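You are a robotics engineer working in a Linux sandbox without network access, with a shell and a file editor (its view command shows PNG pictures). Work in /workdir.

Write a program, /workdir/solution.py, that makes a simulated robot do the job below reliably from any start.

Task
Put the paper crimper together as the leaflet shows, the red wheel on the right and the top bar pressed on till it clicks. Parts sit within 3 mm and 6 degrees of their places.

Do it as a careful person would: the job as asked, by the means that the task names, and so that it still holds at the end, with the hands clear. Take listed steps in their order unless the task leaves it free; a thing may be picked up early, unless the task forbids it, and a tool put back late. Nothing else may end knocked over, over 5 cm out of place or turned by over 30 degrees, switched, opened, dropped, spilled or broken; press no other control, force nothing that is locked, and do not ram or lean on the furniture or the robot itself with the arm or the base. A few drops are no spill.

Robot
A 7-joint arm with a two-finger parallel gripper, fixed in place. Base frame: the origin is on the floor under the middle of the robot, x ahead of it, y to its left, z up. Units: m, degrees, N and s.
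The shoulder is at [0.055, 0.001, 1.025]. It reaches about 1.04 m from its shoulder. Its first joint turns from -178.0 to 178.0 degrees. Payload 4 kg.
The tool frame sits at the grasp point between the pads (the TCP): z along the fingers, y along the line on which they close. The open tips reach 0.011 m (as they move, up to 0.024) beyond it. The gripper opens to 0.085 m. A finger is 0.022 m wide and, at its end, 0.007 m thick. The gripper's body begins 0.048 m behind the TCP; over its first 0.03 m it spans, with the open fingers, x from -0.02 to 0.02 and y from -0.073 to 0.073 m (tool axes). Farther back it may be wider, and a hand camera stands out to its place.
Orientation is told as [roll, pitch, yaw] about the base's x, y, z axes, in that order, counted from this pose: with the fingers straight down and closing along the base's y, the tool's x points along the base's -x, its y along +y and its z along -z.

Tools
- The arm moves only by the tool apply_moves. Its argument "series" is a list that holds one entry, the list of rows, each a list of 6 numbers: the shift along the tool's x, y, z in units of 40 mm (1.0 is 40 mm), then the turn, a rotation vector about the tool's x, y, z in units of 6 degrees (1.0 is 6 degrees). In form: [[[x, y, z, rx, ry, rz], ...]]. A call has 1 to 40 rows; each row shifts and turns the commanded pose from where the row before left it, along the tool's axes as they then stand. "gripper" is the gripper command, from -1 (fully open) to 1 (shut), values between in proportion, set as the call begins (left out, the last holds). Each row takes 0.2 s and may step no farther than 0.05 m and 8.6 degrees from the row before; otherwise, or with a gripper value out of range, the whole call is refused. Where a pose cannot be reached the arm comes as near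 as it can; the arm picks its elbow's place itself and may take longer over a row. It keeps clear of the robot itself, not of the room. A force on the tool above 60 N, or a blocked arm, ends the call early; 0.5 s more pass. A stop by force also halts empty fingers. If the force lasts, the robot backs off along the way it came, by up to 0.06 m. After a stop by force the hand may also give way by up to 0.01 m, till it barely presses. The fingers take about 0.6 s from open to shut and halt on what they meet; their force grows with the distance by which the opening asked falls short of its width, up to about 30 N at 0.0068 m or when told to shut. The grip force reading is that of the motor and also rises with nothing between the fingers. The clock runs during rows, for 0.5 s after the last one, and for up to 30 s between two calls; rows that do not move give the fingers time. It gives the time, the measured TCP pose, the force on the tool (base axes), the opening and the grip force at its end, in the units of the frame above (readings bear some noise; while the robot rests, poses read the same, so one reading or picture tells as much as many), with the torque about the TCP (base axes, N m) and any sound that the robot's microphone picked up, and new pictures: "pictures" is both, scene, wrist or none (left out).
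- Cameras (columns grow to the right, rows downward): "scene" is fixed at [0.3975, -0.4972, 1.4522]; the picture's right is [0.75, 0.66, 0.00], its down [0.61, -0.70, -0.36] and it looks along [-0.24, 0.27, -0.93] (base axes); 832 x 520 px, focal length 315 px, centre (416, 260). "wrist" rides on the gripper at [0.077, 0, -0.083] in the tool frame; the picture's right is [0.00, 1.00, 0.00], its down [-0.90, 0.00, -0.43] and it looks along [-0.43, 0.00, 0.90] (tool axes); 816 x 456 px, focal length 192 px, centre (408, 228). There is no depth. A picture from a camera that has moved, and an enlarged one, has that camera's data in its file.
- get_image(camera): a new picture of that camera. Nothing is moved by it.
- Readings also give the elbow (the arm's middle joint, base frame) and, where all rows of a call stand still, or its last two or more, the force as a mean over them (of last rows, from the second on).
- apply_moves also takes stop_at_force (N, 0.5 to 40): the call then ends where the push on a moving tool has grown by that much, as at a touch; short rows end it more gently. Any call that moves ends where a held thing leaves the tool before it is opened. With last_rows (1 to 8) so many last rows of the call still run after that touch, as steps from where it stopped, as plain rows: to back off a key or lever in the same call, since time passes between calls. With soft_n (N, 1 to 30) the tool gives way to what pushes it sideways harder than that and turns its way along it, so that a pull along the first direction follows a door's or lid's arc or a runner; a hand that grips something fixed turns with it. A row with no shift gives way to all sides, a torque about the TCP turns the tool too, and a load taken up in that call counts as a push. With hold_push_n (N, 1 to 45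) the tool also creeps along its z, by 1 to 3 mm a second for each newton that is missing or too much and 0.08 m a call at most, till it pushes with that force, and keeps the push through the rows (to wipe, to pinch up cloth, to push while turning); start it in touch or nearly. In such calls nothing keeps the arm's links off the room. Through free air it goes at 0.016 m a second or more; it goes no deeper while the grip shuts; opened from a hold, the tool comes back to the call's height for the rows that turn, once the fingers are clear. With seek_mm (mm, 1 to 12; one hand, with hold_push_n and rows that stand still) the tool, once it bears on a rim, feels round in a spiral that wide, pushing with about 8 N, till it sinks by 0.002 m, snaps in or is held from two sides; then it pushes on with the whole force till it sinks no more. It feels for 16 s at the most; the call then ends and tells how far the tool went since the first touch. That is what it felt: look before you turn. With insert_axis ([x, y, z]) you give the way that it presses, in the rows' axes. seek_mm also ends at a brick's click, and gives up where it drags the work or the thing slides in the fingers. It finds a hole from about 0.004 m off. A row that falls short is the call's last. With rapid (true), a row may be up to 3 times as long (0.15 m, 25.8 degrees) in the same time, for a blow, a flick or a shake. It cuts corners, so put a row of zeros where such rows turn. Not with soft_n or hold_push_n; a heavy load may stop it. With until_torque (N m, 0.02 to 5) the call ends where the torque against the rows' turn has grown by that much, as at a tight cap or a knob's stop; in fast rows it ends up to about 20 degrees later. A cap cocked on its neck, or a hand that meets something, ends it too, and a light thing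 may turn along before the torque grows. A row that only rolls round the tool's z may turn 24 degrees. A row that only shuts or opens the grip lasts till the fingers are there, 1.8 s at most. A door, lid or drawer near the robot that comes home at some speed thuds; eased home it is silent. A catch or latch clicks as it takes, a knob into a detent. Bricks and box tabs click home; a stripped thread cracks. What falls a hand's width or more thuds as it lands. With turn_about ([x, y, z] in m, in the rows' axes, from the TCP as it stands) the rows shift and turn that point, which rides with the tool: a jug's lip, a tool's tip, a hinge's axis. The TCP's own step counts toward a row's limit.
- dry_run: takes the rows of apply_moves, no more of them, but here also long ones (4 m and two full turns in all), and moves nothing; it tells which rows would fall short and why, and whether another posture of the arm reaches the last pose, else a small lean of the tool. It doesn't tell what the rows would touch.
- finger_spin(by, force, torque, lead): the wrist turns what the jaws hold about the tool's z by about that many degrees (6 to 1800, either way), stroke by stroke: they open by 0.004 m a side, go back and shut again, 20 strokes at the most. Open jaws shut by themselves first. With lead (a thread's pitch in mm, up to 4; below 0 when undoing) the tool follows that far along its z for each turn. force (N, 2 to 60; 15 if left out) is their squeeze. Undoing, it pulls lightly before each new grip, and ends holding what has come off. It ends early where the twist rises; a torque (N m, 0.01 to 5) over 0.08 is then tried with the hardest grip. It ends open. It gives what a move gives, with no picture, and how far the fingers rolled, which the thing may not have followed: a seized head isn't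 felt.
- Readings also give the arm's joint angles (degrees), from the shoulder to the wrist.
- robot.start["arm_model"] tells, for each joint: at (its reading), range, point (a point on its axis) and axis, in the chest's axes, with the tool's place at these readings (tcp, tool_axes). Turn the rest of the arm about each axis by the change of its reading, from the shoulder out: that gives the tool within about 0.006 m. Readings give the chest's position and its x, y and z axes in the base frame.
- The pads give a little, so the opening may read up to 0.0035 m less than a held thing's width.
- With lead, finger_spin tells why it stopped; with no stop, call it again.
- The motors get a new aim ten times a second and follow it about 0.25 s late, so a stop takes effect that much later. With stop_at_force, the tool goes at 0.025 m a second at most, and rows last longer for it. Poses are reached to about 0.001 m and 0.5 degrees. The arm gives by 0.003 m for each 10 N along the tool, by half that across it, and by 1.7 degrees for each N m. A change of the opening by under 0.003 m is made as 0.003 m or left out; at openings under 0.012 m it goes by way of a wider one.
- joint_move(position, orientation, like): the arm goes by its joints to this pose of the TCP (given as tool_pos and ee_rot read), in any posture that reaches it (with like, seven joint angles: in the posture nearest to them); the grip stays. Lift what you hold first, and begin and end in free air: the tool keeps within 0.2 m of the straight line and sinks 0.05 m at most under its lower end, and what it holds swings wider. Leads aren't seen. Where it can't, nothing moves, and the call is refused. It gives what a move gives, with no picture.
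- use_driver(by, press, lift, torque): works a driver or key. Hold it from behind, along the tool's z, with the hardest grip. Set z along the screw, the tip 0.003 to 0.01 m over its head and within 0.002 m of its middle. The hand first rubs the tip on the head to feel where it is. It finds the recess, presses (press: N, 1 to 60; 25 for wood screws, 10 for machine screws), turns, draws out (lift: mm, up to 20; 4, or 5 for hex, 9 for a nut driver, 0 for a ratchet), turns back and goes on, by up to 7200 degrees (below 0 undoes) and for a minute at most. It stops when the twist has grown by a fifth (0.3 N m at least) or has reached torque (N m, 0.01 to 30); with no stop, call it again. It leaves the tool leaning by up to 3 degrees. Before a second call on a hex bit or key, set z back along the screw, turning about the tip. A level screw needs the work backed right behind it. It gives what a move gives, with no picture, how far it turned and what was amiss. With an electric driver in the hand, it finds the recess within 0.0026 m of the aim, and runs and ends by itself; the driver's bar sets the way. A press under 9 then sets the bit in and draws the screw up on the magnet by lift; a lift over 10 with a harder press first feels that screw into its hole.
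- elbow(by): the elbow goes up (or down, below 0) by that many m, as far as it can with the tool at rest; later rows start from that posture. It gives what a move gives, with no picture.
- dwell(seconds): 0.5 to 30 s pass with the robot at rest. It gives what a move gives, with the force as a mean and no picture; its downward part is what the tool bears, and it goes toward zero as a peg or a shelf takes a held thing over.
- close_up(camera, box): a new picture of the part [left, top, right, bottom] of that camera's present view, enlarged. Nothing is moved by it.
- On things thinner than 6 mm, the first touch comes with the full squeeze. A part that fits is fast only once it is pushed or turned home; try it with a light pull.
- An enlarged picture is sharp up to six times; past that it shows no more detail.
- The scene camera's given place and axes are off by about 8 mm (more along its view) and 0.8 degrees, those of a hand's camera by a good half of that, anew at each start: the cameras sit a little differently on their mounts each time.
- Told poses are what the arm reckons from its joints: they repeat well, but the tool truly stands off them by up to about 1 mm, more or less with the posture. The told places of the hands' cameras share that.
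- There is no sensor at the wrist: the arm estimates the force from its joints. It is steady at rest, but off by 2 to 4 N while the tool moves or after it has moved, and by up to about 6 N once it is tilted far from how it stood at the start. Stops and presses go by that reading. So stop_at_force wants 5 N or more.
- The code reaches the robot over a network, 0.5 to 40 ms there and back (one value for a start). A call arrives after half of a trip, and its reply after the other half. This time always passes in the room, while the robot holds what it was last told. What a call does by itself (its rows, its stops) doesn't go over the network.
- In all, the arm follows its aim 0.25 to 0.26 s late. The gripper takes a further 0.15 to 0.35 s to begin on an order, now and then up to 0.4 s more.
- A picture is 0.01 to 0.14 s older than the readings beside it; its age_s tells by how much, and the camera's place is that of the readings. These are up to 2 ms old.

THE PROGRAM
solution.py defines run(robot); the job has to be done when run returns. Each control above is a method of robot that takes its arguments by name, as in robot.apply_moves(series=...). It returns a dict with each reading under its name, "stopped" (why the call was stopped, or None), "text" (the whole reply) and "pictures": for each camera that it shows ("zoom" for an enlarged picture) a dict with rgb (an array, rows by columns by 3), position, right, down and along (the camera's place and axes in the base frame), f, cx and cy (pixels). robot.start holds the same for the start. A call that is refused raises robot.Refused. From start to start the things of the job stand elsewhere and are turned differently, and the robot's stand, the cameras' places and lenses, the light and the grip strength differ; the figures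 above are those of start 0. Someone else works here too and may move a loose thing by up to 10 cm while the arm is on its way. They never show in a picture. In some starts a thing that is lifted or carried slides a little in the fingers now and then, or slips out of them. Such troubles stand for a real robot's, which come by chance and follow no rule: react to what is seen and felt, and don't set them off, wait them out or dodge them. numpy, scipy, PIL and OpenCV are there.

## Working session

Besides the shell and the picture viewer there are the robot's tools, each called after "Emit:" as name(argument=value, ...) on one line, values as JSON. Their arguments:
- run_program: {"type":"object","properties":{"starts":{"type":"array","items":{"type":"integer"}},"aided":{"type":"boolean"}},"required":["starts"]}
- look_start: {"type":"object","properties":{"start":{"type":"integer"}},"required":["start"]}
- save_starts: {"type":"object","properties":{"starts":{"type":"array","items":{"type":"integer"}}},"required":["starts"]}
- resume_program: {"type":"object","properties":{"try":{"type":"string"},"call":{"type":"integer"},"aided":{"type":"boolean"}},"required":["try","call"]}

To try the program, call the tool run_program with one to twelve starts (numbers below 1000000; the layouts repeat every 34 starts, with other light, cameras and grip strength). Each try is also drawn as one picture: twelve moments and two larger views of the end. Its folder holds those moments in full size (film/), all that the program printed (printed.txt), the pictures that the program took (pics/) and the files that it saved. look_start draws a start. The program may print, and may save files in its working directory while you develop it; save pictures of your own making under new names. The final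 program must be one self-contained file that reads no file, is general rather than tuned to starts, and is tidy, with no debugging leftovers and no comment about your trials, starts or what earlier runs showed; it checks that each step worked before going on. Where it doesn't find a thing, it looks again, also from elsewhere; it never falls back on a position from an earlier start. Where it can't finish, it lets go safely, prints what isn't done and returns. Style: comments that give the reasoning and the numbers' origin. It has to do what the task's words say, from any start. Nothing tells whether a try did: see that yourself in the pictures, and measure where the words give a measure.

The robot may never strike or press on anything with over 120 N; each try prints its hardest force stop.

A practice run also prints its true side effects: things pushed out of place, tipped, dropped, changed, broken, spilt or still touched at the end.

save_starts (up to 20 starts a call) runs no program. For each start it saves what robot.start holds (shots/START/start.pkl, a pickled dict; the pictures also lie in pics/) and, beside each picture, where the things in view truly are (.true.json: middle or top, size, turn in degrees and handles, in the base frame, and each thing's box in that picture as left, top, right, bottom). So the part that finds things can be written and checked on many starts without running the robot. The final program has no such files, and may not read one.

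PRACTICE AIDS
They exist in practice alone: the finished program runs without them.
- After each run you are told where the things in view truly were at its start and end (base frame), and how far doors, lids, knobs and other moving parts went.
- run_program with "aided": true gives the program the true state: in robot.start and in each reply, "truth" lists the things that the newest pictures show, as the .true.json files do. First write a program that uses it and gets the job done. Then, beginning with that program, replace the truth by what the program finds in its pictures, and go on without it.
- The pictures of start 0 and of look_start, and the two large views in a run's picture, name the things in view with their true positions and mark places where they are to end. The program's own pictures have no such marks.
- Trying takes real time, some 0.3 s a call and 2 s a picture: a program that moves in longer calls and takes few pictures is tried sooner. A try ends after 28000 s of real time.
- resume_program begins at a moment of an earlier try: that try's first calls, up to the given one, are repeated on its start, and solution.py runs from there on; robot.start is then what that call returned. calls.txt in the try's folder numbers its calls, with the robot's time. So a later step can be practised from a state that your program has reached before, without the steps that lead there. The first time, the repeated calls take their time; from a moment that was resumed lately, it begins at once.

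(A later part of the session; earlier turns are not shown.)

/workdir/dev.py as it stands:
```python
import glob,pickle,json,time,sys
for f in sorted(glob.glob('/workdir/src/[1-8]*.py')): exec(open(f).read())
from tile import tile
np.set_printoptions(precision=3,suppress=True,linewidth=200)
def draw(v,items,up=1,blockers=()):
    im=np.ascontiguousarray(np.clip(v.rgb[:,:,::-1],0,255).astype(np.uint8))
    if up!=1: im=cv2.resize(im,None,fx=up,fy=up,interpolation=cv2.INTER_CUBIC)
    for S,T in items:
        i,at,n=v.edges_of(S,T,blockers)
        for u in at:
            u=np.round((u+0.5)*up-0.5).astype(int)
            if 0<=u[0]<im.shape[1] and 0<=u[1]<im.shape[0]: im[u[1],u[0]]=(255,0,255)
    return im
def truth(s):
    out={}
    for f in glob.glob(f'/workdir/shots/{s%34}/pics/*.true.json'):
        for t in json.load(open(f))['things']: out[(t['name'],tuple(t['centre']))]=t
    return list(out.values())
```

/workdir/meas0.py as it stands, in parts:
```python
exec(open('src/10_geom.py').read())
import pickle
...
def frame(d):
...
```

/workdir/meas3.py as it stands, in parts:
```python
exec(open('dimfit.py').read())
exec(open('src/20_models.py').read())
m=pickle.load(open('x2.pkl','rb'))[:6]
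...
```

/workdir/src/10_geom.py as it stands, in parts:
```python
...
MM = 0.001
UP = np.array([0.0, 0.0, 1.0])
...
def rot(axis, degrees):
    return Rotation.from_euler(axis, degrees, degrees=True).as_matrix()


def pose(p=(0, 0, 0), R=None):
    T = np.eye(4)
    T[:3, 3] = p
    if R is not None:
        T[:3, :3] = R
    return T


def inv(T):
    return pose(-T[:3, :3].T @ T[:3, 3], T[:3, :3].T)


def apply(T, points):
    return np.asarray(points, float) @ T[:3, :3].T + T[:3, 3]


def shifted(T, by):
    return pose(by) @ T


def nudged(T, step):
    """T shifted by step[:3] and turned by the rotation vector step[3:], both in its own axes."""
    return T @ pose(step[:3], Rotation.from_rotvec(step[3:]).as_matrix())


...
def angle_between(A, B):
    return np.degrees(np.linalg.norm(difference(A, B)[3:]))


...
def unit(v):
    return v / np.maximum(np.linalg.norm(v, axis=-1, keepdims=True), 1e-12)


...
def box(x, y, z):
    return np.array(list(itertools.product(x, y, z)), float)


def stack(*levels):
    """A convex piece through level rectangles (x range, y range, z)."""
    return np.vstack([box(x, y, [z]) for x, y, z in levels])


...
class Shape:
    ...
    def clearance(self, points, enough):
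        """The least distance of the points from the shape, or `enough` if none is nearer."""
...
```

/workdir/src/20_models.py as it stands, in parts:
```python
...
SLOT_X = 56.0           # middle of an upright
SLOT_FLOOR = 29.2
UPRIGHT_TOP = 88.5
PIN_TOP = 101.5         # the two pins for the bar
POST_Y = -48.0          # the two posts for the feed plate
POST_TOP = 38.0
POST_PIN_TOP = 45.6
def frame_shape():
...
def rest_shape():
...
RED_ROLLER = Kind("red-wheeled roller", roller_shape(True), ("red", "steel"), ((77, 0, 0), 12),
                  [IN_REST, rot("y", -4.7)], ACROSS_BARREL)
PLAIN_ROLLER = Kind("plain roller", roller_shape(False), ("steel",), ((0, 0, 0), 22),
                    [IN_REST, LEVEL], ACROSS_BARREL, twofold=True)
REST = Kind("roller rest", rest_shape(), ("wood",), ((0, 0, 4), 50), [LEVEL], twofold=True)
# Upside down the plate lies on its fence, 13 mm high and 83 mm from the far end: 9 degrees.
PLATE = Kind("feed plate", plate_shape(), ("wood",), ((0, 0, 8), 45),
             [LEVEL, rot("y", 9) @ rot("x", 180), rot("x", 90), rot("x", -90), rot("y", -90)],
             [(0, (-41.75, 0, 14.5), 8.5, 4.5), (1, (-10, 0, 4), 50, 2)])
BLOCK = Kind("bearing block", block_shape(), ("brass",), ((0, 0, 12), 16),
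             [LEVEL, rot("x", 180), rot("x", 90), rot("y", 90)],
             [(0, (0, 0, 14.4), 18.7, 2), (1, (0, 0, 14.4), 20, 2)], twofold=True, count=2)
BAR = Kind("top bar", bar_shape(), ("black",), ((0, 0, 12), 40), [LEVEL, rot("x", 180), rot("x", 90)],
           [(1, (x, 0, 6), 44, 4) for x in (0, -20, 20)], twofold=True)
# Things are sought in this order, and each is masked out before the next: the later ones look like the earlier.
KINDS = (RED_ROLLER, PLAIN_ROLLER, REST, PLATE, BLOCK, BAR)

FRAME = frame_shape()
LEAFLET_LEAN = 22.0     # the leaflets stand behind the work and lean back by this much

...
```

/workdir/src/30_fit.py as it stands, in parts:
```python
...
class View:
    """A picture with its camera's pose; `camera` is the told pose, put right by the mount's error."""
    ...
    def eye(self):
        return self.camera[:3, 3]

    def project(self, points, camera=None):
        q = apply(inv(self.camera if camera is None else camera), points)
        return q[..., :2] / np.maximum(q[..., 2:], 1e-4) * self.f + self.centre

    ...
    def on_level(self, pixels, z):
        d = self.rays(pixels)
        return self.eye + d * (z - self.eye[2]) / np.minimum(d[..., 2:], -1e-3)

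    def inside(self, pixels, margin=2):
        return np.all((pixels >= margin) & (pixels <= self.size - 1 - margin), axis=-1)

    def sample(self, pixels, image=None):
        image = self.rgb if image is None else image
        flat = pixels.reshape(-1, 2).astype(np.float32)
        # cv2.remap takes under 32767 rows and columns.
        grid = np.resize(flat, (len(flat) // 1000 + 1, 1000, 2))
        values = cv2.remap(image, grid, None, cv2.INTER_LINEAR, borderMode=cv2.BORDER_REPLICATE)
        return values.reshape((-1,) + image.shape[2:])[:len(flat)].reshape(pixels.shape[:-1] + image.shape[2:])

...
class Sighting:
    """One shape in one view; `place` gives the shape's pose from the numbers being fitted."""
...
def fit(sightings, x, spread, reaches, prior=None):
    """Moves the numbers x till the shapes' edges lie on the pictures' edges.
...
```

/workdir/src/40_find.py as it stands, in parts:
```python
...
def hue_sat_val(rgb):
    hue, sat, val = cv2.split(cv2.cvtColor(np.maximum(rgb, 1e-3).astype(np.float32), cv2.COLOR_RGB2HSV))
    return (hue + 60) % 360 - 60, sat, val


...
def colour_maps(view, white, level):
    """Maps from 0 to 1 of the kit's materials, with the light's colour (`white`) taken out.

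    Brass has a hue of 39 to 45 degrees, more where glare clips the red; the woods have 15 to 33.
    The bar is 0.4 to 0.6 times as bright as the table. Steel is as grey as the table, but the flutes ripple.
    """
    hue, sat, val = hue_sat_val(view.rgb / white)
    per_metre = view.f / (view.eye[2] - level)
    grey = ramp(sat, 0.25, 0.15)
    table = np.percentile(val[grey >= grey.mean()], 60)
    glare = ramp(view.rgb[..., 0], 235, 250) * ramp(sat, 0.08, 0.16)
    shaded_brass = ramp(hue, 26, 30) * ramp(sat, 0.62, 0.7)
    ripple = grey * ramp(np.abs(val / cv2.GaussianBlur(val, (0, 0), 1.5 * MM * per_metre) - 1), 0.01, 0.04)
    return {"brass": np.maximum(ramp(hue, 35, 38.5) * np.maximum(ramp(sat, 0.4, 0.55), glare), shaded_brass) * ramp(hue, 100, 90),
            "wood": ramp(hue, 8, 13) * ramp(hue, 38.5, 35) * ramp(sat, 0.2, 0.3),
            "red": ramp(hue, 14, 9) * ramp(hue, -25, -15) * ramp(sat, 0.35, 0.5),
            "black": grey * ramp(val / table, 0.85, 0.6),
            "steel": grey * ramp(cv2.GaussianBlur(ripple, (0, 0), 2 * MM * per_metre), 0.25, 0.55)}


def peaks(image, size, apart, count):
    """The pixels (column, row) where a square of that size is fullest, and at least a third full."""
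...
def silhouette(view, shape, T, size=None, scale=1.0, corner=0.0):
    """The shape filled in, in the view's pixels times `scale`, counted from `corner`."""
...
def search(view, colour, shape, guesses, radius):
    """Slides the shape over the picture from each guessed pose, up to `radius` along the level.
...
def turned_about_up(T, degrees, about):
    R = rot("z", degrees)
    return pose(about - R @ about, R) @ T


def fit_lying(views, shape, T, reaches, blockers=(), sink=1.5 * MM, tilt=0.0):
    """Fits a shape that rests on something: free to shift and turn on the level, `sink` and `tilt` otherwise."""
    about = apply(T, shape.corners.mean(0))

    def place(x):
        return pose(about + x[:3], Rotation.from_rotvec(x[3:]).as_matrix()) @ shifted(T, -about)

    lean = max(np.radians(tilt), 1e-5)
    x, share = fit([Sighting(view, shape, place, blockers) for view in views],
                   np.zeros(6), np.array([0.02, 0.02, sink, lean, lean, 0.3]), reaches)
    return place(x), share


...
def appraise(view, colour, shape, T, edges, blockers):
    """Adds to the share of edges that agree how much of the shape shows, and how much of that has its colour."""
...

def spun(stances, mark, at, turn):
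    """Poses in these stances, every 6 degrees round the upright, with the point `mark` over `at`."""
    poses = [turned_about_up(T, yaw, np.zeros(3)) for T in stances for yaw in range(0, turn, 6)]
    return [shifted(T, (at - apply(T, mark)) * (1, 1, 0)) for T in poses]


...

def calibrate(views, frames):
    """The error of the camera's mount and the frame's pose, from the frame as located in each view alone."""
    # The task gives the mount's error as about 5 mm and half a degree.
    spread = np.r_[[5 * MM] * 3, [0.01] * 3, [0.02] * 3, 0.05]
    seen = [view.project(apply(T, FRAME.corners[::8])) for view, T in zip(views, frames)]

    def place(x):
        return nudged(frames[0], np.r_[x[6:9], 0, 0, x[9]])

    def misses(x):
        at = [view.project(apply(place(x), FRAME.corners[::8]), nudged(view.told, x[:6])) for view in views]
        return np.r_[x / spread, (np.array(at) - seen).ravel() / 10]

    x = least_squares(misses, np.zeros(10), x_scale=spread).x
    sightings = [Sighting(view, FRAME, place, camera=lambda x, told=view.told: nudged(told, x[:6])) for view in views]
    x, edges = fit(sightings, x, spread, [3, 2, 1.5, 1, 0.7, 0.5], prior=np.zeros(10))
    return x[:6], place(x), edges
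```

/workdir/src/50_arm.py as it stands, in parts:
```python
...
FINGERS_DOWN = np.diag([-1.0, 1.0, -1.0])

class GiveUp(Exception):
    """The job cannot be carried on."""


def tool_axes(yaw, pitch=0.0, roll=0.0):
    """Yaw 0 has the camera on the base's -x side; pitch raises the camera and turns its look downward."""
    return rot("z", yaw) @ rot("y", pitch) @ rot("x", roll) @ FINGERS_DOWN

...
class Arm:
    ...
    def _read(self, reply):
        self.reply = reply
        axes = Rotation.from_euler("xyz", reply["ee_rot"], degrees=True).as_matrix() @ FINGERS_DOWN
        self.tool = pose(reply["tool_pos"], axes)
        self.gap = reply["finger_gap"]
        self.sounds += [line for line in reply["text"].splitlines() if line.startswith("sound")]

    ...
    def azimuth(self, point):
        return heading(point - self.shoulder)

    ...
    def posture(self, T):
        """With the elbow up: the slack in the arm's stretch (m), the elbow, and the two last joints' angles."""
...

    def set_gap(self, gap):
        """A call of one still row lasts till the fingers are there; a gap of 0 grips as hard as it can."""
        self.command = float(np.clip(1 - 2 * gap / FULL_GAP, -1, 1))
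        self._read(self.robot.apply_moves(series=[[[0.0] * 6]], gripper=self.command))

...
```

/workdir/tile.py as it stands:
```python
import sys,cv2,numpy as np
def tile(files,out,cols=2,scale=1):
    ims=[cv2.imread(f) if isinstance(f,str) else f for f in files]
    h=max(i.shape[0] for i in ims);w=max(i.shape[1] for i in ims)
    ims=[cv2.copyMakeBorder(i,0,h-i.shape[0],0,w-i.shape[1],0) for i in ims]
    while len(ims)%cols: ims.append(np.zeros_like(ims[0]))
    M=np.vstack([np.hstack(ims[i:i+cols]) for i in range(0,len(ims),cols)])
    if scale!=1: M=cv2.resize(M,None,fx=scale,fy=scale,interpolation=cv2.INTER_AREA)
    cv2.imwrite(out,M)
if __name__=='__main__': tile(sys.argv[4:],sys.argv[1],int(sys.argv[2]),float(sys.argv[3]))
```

```bash
cd /workdir; export OMP_NUM_THREADS=1
python - <<'E'
s=open('src/20_models.py').read()
s=s.replace("KINDS = (RED_ROLLER, PLAIN_ROLLER, REST, PLATE, BLOCK, BAR)","KINDS = (PLATE, REST, RED_ROLLER, PLAIN_ROLLER, BLOCK, BAR)")
s=s.replace('''rest_shape(), ("wood",), ((0, 0, 4), 50)''','''rest_shape(), ("wood", "steel"), ((0, 0, 4), 40)''')
s=s.replace('''FRAME = frame_shape()
''','''Step = collections.namedtuple("Step", "kind seat hover leans")


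def step(kind, seat, hover, leans=(0,)):
    """`hover` is the height at which the part clears what it goes onto by 8 mm.

    `leans` are turns about its x that the fit allows: they let the arm reach a far frame.
    """
    return Step(kind, pose(np.array(seat) * MM), (hover - seat[2]) * MM, leans)


# The leaflet's steps. The axles (radius 5) lie on the slots' floors, the upper roller on the lower one,
# the blocks on the upper axle.
STEPS = (step(RED_ROLLER, (0, 0, SLOT_FLOOR + 5), UPRIGHT_TOP + 13, (0, 6, -6, 12, -12)),
         step(PLAIN_ROLLER, (0, 0, SLOT_FLOOR + 29), UPRIGHT_TOP + 13, (0, 6, -6, 12, -12)),
         step(BLOCK, (-SLOT_X, 0, SLOT_FLOOR + 34), UPRIGHT_TOP + 8),
         step(BLOCK, (SLOT_X, 0, SLOT_FLOOR + 34), UPRIGHT_TOP + 8),
         step(PLATE, (0, POST_Y, POST_TOP), POST_PIN_TOP + 8),
         step(BAR, (0, 0, UPRIGHT_TOP), PIN_TOP + 8, (0, 2.5, -2.5)))

FRAME = frame_shape()
''')
open('src/20_models.py','w').write(s)

s=open('src/10_geom.py').read()
s=s.replace('''def nudged(''','''def raised(T, by):
    return shifted(T, by * UP)


def nudged(''')
open('src/10_geom.py','w').write(s)

s=open('src/40_find.py').read()
s=s.replace("table = np.percentile(val[grey >= grey.mean()], 60)","table = np.percentile(val[grey >= grey.mean()], 75)")
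s=s.replace('''blockers=(), sink=1.5 * MM, tilt=0.0):
    """Fits a shape that rests on something: free to shift and turn on the level, `sink` and `tilt` otherwise."""''','''blockers=(), slide=0.02, spin=15.0, sink=0.7 * MM, tilt=0.001):
    """Fits a shape that rests on something; the last four tell how far off T is likely to be (m and degrees)."""''')
s=s.replace('''    lean = max(np.radians(tilt), 1e-5)
    x, share = fit([Sighting(view, shape, place, blockers) for view in views],
                   np.zeros(6), np.array([0.02, 0.02, sink, lean, lean, 0.3]), reaches)''','''    x, share = fit([Sighting(view, shape, place, blockers) for view in views],
                   np.zeros(6), np.r_[slide, slide, sink, np.radians([tilt, tilt, spin])], reaches)''')
s+='''

def straight_edge(view, frame, bearing, start, span, askew):
    """Going out from the frame on a bearing, the first long straight edge: (a point, the outward normal) or None.

    It has to run along three quarters of `span`, more than any part is long.
    """
    along, out = np.arange(*span, 0.004), np.arange(start, 0.6, 0.002)
    grid = np.stack([*np.meshgrid(out, along, indexing="ij"), np.zeros((len(out), len(along)))], -1)
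    fingers = cv2.dilate(silhouette(view, *view.fingers[0]), np.ones((15, 15), np.uint8))
    turns = [frame @ pose(R=rot("z", bearing + a)) for a in np.arange(-askew, askew + 0.1, 0.75)]
    contrast = []
    for T in turns:
        at = view.project(apply(T, grid))
        shade = np.log(view.sample(at) + 5)
        shows = view.inside(at) & (view.sample(at, fingers) == 0)
        shows = shows[3:] & shows[:-3]
        change = (shade[3:] - shade[:-3]) * shows[..., None]
        alike = np.sort(np.where(shows, np.sum(change * unit(change.sum(1))[:, None], 2), np.inf), axis=1)
        count = shows.sum(1)
        contrast.append(np.where(count > 0.7 * len(along), alike[np.arange(len(count)), count // 4], 0))
    best = np.max(contrast, 0)
    # Soft shadows change the light by under 7 % in 6 mm.
    if best.max() < 0.13:
        return None
    first = np.argmax(best >= 0.13)
    row = first + best[first:first + 5].argmax()
    T = turns[np.argmax(contrast, 0)[row]]
    return apply(T, (out[row] + 0.003, 0, 0)), T[:3, 0]
'''
open('src/40_find.py','w').write(s)

s=open('src/50_arm.py').read()
s=s.replace('''class GiveUp(Exception):
    """The job cannot be carried on."""
''','''class GiveUp(Exception):
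    """The job cannot be carried on."""


class Setback(Exception):
    """Something is not as it was thought to be: look again and try anew."""
''')
s=s.replace('''    def set_gap(self, gap):''','''    def swing(self, T):
        """Goes to T by the joints and ends with the elbow up; rows would leave the elbow to drift."""
        _, _, bend, twist = self.posture(T)
        angles = Rotation.from_matrix(T[:3, :3] @ FINGERS_DOWN).as_euler("xyz", degrees=True)
        self._read(self.robot.joint_move(position=T[:3, 3].tolist(), orientation=angles.tolist(),
                                         like=[self.azimuth(T[:3, 3]), 35, 0, 65, 0, bend, twist]))
        self.aim = self.tool.copy() if self.reply["stopped"] else T

    def set_gap(self, gap):''')
open('src/50_arm.py','w').write(s)
E
cat > src/60_bench.py <<'E'


# ---------------------------------------------------------------------------
# What is known of the table and the things on it
# ---------------------------------------------------------------------------

BACK, FRONT, RIGHT, LEFT = 90, -90, 0, 180
HALF_TURN = pose(R=rot("z", 180))


def cube(half):
    return box((-half, half), (-half, half), (-half, half))


class Bench:
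    def __init__(self, frame):
        self.frame = frame
        self.white = np.ones(3, np.float32)
        self.edges = {}                                 # the leaflets' foot line and the table's edges
        self.loose = {kind: [] for kind in KINDS}       # poses
        self.fitted = []                                # (kind, pose)
        self.clutter = np.zeros((0, 3))                 # points on things that are not of the kit

    @property
    def level(self):
        return self.frame[2, 3]

    def things(self, but=None):
        """(shape, pose) of all that is known, but for the thing at that pose."""
        return ([(FRAME, self.frame)] + [(kind.shape, T) for kind, T in self.fitted]
                + [(kind.shape, T) for kind in KINDS for T in self.loose[kind] if T is not but])

    def wanted(self, kind):
        return kind.count - sum(other is kind for other, _ in self.fitted)

    def replace(self, kind, old, new):
        """Notes that a loose thing lies elsewhere; None for `old` adds it, None for `new` takes it away."""
        self.loose[kind] = [T for T in self.loose[kind] if T is not old] + ([] if new is None else [new])

    def margin(self, points):
        """How far points on the table's top lie inside its limits."""
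        return np.min([np.full(points.shape[:-1], 1.0)] + [(at - points) @ out for at, out in self.edges.values()], 0)

    # -- seeing --------------------------------------------------------------

    def note_edges(self, view):
        # The frame is screwed on square to the table; the leaflet stands loose.
        for bearing, start, span, askew in ((BACK, 0.044, (-0.15, 0.15), 12), (FRONT, 0.09, (-0.17, 0.17), 1.5),
                                            (RIGHT, 0.09, (-0.18, 0.05), 1.5), (LEFT, 0.09, (-0.05, 0.18), 1.5)):
            edge = straight_edge(view, self.frame, bearing, start, span, askew)
            if edge is not None:
                self.edges[bearing] = edge

    def note_light(self, view):
        """The grey table fills most of the ground round the frame."""
        x, y = np.meshgrid(np.arange(-0.25, 0.25, 0.005), np.arange(-0.18, 0.04, 0.005))
        at = view.project(apply(self.frame, np.c_[x.ravel(), y.ravel(), np.zeros(x.size)]))
        colours = view.sample(at[view.inside(at)]) + 1
        self.white = np.median(colours / colours.mean(1, keepdims=True), 0)

    def colour_of(self, kind, view):
        maps = colour_maps(view, self.white, self.level)
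        return np.max([maps[name] for name in kind.colours], 0)

    def take_stock(self, views, tumbled):
        """Finds the loose things anew; `tumbled` are the kinds that may lie in any stance."""
        for view in views:
            self.note_edges(view)
        self.loose = {kind: [] for kind in KINDS}
        grounds = [view.on_level(np.stack(np.meshgrid(*map(np.arange, view.size)), -1), self.level) for view in views]
        maps = [colour_maps(view, self.white, self.level) for view in views]
        for kind in KINDS:
            finds = [find for view, ground, colours in zip(views, grounds, maps) if self.wanted(kind)
                     for find in self._detect(kind, view, colours, self.margin(ground) > 0, kind in tumbled)]
            for find in sorted(finds, key=lambda find: -find.merit):
                if len(self.loose[kind]) < self.wanted(kind) and not self._overlaps(kind, find.pose):
                    self.loose[kind].append(find.pose)
        self.clutter = np.vstack([self._clutter(view, ground) for view, ground in zip(views, grounds)])

    def _detect(self, kind, view, maps, on_table, tumbled):
        things = self.things()
        # The rollers lie over their rest, and anything may lie on the frame's base.
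        solid = [(shape, T) for shape, T in things if shape not in (FRAME, REST.shape) or kind is PLATE]
        free = 1 - np.max([silhouette(view, shape, T) for shape, T in solid + view.fingers], 0)
        colour = np.max([maps[name] for name in kind.colours], 0) * free
        per_metre = view.f / (view.eye[2] - self.level)
        length = np.ptp(kind.shape.corners, axis=0).max()
        stances = [raised(T, self.level) for T in kind.stances[:None if tumbled else 1]]
        for peak in peaks(maps[kind.colours[0]] * free * on_table, kind.mark_width * per_metre,
                          0.6 * length * per_metre, kind.count + 2):
            guesses = [T for stance in stances for T in spun(
                stance, kind.mark, view.on_level(peak, apply(stance, kind.mark)[2]),
                180 if kind.twofold and abs(stance[2, 2]) > 0.9 else 360)]
            yield from filter(plausible, locate(view, colour, kind.shape, guesses, max(0.01, 0.25 * length), things))

    def _overlaps(self, kind, T):
        return any(kind.shape.clearance(apply(inv(T) @ U, shape.skin), 0.0) < -3 * MM for shape, U in self.things())

    def _clutter(self, view, ground):
        """Coloured patches that no known thing explains, taken to stand 50 mm high."""
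        width = int(0.02 * view.f / (view.eye[2] - self.level))
        known = np.max([silhouette(view, shape, T) for shape, T in self.things() + view.fingers], 0)
        odd = (hue_sat_val(view.rgb / self.white)[1] > 0.3) & ~ndimage.maximum_filter(known, width).astype(bool)
        points = ground[ndimage.minimum_filter(odd & (self.margin(ground) > 0.01), width // 3)]
        _, first = np.unique(np.floor(points[:, :2] / 0.008), axis=0, return_index=True)
        return np.vstack([points[first] + height * UP for height in (0.005, 0.02, 0.035, 0.05)])

    def refind(self, kind, T, view):
        """The Find of a loose thing near where it is thought to lie, or None."""
        middle = apply(T, kind.shape.corners.mean(0))
        guesses = [turned_about_up(T, a, middle) for a in range(-12, 13, 6)]
        finds = locate(view, self.colour_of(kind, view), kind.shape, guesses, 0.012, self.things(but=T))
        return next(filter(plausible, finds), None)

    # -- room to move --------------------------------------------------------

    def obstacles(self, but=None):
        return np.vstack([apply(T, shape.skin) for shape, T in self.things(but)] + [self.clutter])

    def room(self, obstacles, shape, T, enough=0.012):
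        """The least distance from a shape to the obstacles' points, the leaflets and any wall beside the table."""
        least = shape.clearance(apply(inv(T), obstacles), enough)
        corners = apply(T, shape.corners)
        for bearing, (at, out) in self.edges.items():
            if bearing != FRONT:
                lean = np.radians(LEAFLET_LEAN if bearing == BACK else 0)
                # These lines are known to some 5 mm only.
                least = min(least, ((at - corners) @ (np.cos(lean) * out - np.sin(lean) * UP)).min() - 0.006)
        return least

    def over_table(self, shape, T):
        return apply(T, shape.corners)[:, 2].min() - self.level
E
python - <<'E'
s=open('src/40_find.py').read()
a=s.index('def spun');b=s.index('def calibrate')
s=s[:a]+'''def plausible(find):
    """On the right thing half the edges or more agree; on a wrong one edges or colour fall well short."""
    return find.edges > 0.35 and find.colour > 0.5 and find.edges + find.colour > 1.15 and find.seen > 0.3


def spun(stance, mark, at, turn):
    """Poses in this stance, every 6 degrees round the upright, with the point `mark` over `at`."""
    poses = [turned_about_up(stance, yaw, np.zeros(3)) for yaw in range(0, turn, 6)]
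    return [shifted(T, (at - apply(T, mark)) * (1, 1, 0)) for T in poses]


def locate(view, colour, shape, guesses, radius, blockers=(), **freedom):
    """Finds of a shape within `radius` of the guessed poses, the best first."""
    ranked = search(view, colour, shape, guesses, radius)
    size = np.linalg.norm(np.ptp(shape.corners, axis=0)) / MM
    tried, finds = [], []
    for score, T in ranked:
        if len(tried) == 4 or score < 0.7 * ranked[0][0]:
            break
        if all(angle_between(T, other) > 15 or abs(T[2, 3] - other[2, 3]) > 5 * MM for other in tried):
            tried.append(T)
            T, edges = fit_lying([view], shape, T, [max(2, size / 25), max(1.5, size / 50), 1, 0.6], blockers, **freedom)
            finds.append(appraise(view, colour, shape, T, edges, blockers))
    return sorted(finds, key=lambda find: -find.merit)


'''+s[b:]
open('src/40_find.py','w').write(s)
E
cat > t5.py <<'E'
exec(open('dev.py').read())
cal=pickle.load(open('cal.pkl','rb'))
names={'plain roller':'plain fluted roller'}
ims=[];tum=KINDS if sys.argv[1]=='T' else ()
for s in map(int,sys.argv[2:]):
    d=pickle.load(open(f'runs/010_start{s}/data.pkl','rb'));m,TF=cal[s]
    W,*V=[View(d[k][0],m,d[k][1],d[k][2]) for k in ('wide0','zL','zR')]
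    B=Bench(TF);B.note_edges(W);B.note_light(W);t0=time.time()
    e0={k:int(np.linalg.norm(apply(inv(TF),a))*1000) for k,(a,o) in B.edges.items()}
    log=[];od=B._detect
    def det(kind,*a):
        for f in od(kind,*a): log.append((kind,f));yield f
    B._detect=det
    B.take_stock(V,tum);o=[]
    for kind in KINDS:
        for T in B.loose[kind]:
            f=[f for k,f in log if f.pose is T][0]
            c=apply(T,(kind.shape.corners.min(0)+kind.shape.corners.max(0))/2)
            e=min([np.linalg.norm(np.array(t['centre'])-c)*1000 for t in truth(s) if t['name']==names.get(kind.name,kind.name)],default=-1)
            o.append(f'{kind.name[:3]} {f.edges:.2f} {f.colour:.2f} e{e:.0f}'+('' if T[2,2]>.999 else ' TIP'))
    print(s,' | '.join(o),len(B.clutter),round(time.time()-t0,1),list(e0.values()),[int(np.linalg.norm(apply(inv(TF),a))*1000) for k,(a,o) in B.edges.items()])
    for v in V:
        im=draw(v,B.things())
        for u in v.project(B.clutter).astype(int): cv2.circle(im,tuple(map(int,u)),1,(255,255,0))
        ims.append(im)
tile(ims[:4],'v/m.png',2,1)
E
python t5.py U 0 1 2 3 4 5 6 7 8 9 11
```

```text
0 fee 0.87 0.96 e2 | rol 0.36 0.90 e-1 | bea 0.88 0.74 e1 | bea 0.88 0.74 e1 | top 0.99 0.99 e2 616 8.0 [69, 199, 447] [69, 200, 445]
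1 fee 0.97 0.97 e1 | rol 0.41 0.97 e6 | pla 0.45 0.95 e68 | bea 0.90 0.77 e1 | bea 0.90 0.77 e1 | top 0.96 1.00 e1 528 8.4 [71, 199, 445] [71, 198, 447]
2 fee 0.86 0.96 e1 | rol 0.45 0.95 e2 | red 0.53 0.90 e2 | pla 0.64 0.94 e1 | bea 0.95 0.79 e1 | bea 0.95 0.79 e1 | top 0.45 0.99 e4 560 9.3 [68, 201, 447] [70, 201, 447]
3 fee 0.92 0.96 e1 | rol 0.37 0.82 e288 | red 0.56 0.88 e2 | pla 0.56 0.88 e2 | bea 1.00 0.77 e2 | bea 0.94 0.76 e2 | top 0.81 1.00 e3 464 8.4 [67, 199] [68, 199, 447]
4 fee 0.66 0.95 e2 | rol 0.53 0.96 e-1 | red 0.52 0.90 e1 | pla 0.54 0.92 e1 | bea 0.81 0.81 e1 | bea 0.81 0.81 e1 | top 0.68 1.00 e0 536 9.6 [68, 199, 447] [71, 199, 447]
5 fee 0.84 0.97 e1 | rol 0.45 0.92 e-1 | bea 0.70 0.73 e2 | bea 0.64 0.61 e2 | top 0.92 1.00 e1 604 8.8 [56, 199, 447] [59, 199, 447]
6 fee 0.84 0.95 e0 | rol 0.54 0.95 e4 | red 0.63 0.88 e0 | pla 0.71 0.90 e1 | bea 0.97 0.69 e1 | bea 0.71 0.80 e1 | top 0.83 0.99 e1 492 8.7 [77, 199, 449] [79, 201, 447]
7 fee 0.91 0.96 e1 | rol 0.45 0.96 e-1 | red 0.77 0.89 e1 | pla 0.59 0.89 e1 | bea 0.93 0.76 e0 | bea 0.93 0.76 e0 | top 0.94 0.99 e1 528 7.0 [72, 199, 447] [74, 199, 447]
8 fee 0.88 0.96 e0 | rol 0.50 0.96 e-1 | pla 0.55 0.93 e1 | bea 0.94 0.62 e1 | bea 0.83 0.80 e1 | top 0.43 0.97 e1 512 7.8 [59, 199, 447] [67, 199, 447]
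9 fee 0.81 0.96 e1 | rol 0.37 0.96 e-1 | red 0.73 0.90 e1 | pla 0.45 0.95 e1 | bea 0.93 0.81 e1 | bea 0.93 0.81 e1 | top 0.92 0.98 e1 520 8.4 [58, 199, 447] [55, 201, 447]
11 fee 0.81 0.94 e1 | rol 0.41 0.91 e-1 | red 0.73 0.75 e1 | pla 0.63 0.86 e1 | bea 0.89 0.79 e1 | bea 0.89 0.79 e1 | top 0.91 1.00 e1 532 7.9 [64, 199, 447] [64, 199, 447]
```

```bash
cd /workdir; export OMP_NUM_THREADS=1
sed -i 's/^KINDS = .*/KINDS = (RED_ROLLER, PLAIN_ROLLER, REST, PLATE, BLOCK, BAR)/; s/rest_shape(), ("wood", "steel")/rest_shape(), ("wood",)/' src/20_models.py
python - <<'E'
s=open('src/60_bench.py').read()
s=s.replace('''        return any(kind.shape.clearance(apply(inv(T) @ U, shape.skin), 0.0) < -3 * MM for shape, U in self.things())''','''        inside = [np.vstack([shape.skin, [centre for centre, _ in shape.spheres]]) for shape, _ in self.things()]
        return any(kind.shape.clearance(apply(inv(T) @ U, points), 0.0) < -3.5 * MM
                   for points, (_, U) in zip(inside, self.things()))''')
open('src/60_bench.py','w').write(s)
E
python t5.py T 2 8 0 1 3 4 5 6 7 9 11
```

```text
2 red 0.53 0.89 e2 | pla 0.64 0.93 e1 | rol 0.51 0.87 e3 | fee 0.86 0.96 e1 | bea 0.95 0.79 e1 | bea 0.77 0.80 e1 | top 0.62 0.99 e4 TIP 488 25.5 [68, 201, 447] [70, 201, 447]
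8 red 0.41 0.91 e2 | pla 0.55 0.93 e1 | rol 0.66 0.88 e-1 | fee 0.88 0.96 e0 | bea 0.94 0.62 e1 | bea 0.83 0.80 e1 | top 0.43 0.97 e1 464 22.5 [59, 199, 447] [67, 199, 447]
0 red 0.73 0.82 e1 | pla 0.62 0.82 e2 | rol 0.68 0.93 e-1 | fee 0.87 0.96 e2 | bea 0.88 0.74 e1 | bea 0.55 0.69 e1 | top 0.99 0.99 e2 476 21.6 [69, 199, 447] [69, 200, 445]
1 red 0.48 0.92 e4 | pla 0.60 0.92 e17 | fee 0.97 0.97 e1 | bea 0.90 0.77 e1 | bea 0.78 0.77 e2 TIP | top 0.96 1.00 e1 676 21.4 [71, 199, 445] [71, 198, 447]
3 red 0.56 0.88 e2 | pla 0.56 0.88 e2 | rol 0.73 0.86 e2 | fee 0.92 0.96 e1 | bea 1.00 0.77 e2 | bea 0.94 0.76 e2 | top 0.81 1.00 e3 500 19.5 [67, 199] [68, 199, 447]
4 red 0.51 0.89 e1 | pla 0.57 0.92 e2 | rol 0.71 0.89 e-1 | fee 0.66 0.95 e2 | bea 0.81 0.81 e1 | bea 0.79 0.77 e0 | top 0.68 1.00 e0 456 21.4 [68, 199, 447] [71, 199, 447]
5 red 0.50 0.82 e2 | pla 0.54 0.86 e2 | rol 0.46 0.91 e-1 | fee 0.84 0.97 e1 | bea 0.70 0.73 e2 | bea 0.64 0.61 e2 | top 0.92 1.00 e1 484 23.0 [56, 199, 447] [59, 199, 447]
6 red 0.65 0.87 e1 | pla 0.70 0.89 e1 | rol 0.72 0.89 e1 | fee 0.84 0.95 e0 | bea 0.97 0.69 e1 | bea 0.68 0.73 e0 | top 0.83 0.99 e1 464 21.6 [77, 199, 449] [79, 201, 447]
7 red 0.77 0.88 e1 | pla 0.59 0.87 e1 | rol 0.73 0.89 e-1 | fee 0.91 0.96 e1 | bea 0.93 0.76 e0 | bea 0.91 0.66 e1 | top 0.94 0.99 e1 468 17.4 [72, 199, 447] [74, 199, 447]
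9 red 0.73 0.89 e1 | pla 0.45 0.93 e1 | rol 0.68 0.90 e-1 | fee 0.81 0.96 e1 | bea 0.93 0.81 e1 | bea 0.81 0.76 e1 | top 0.92 0.98 e1 448 22.1 [58, 199, 447] [55, 201, 447]
11 red 0.73 0.75 e1 | pla 0.63 0.85 e1 | rol 0.71 0.87 e-1 | fee 0.81 0.94 e1 | bea 0.89 0.79 e1 | bea 0.78 0.78 e1 | top 0.91 1.00 e1 456 23.6 [64, 199, 447] [64, 199, 447]
```

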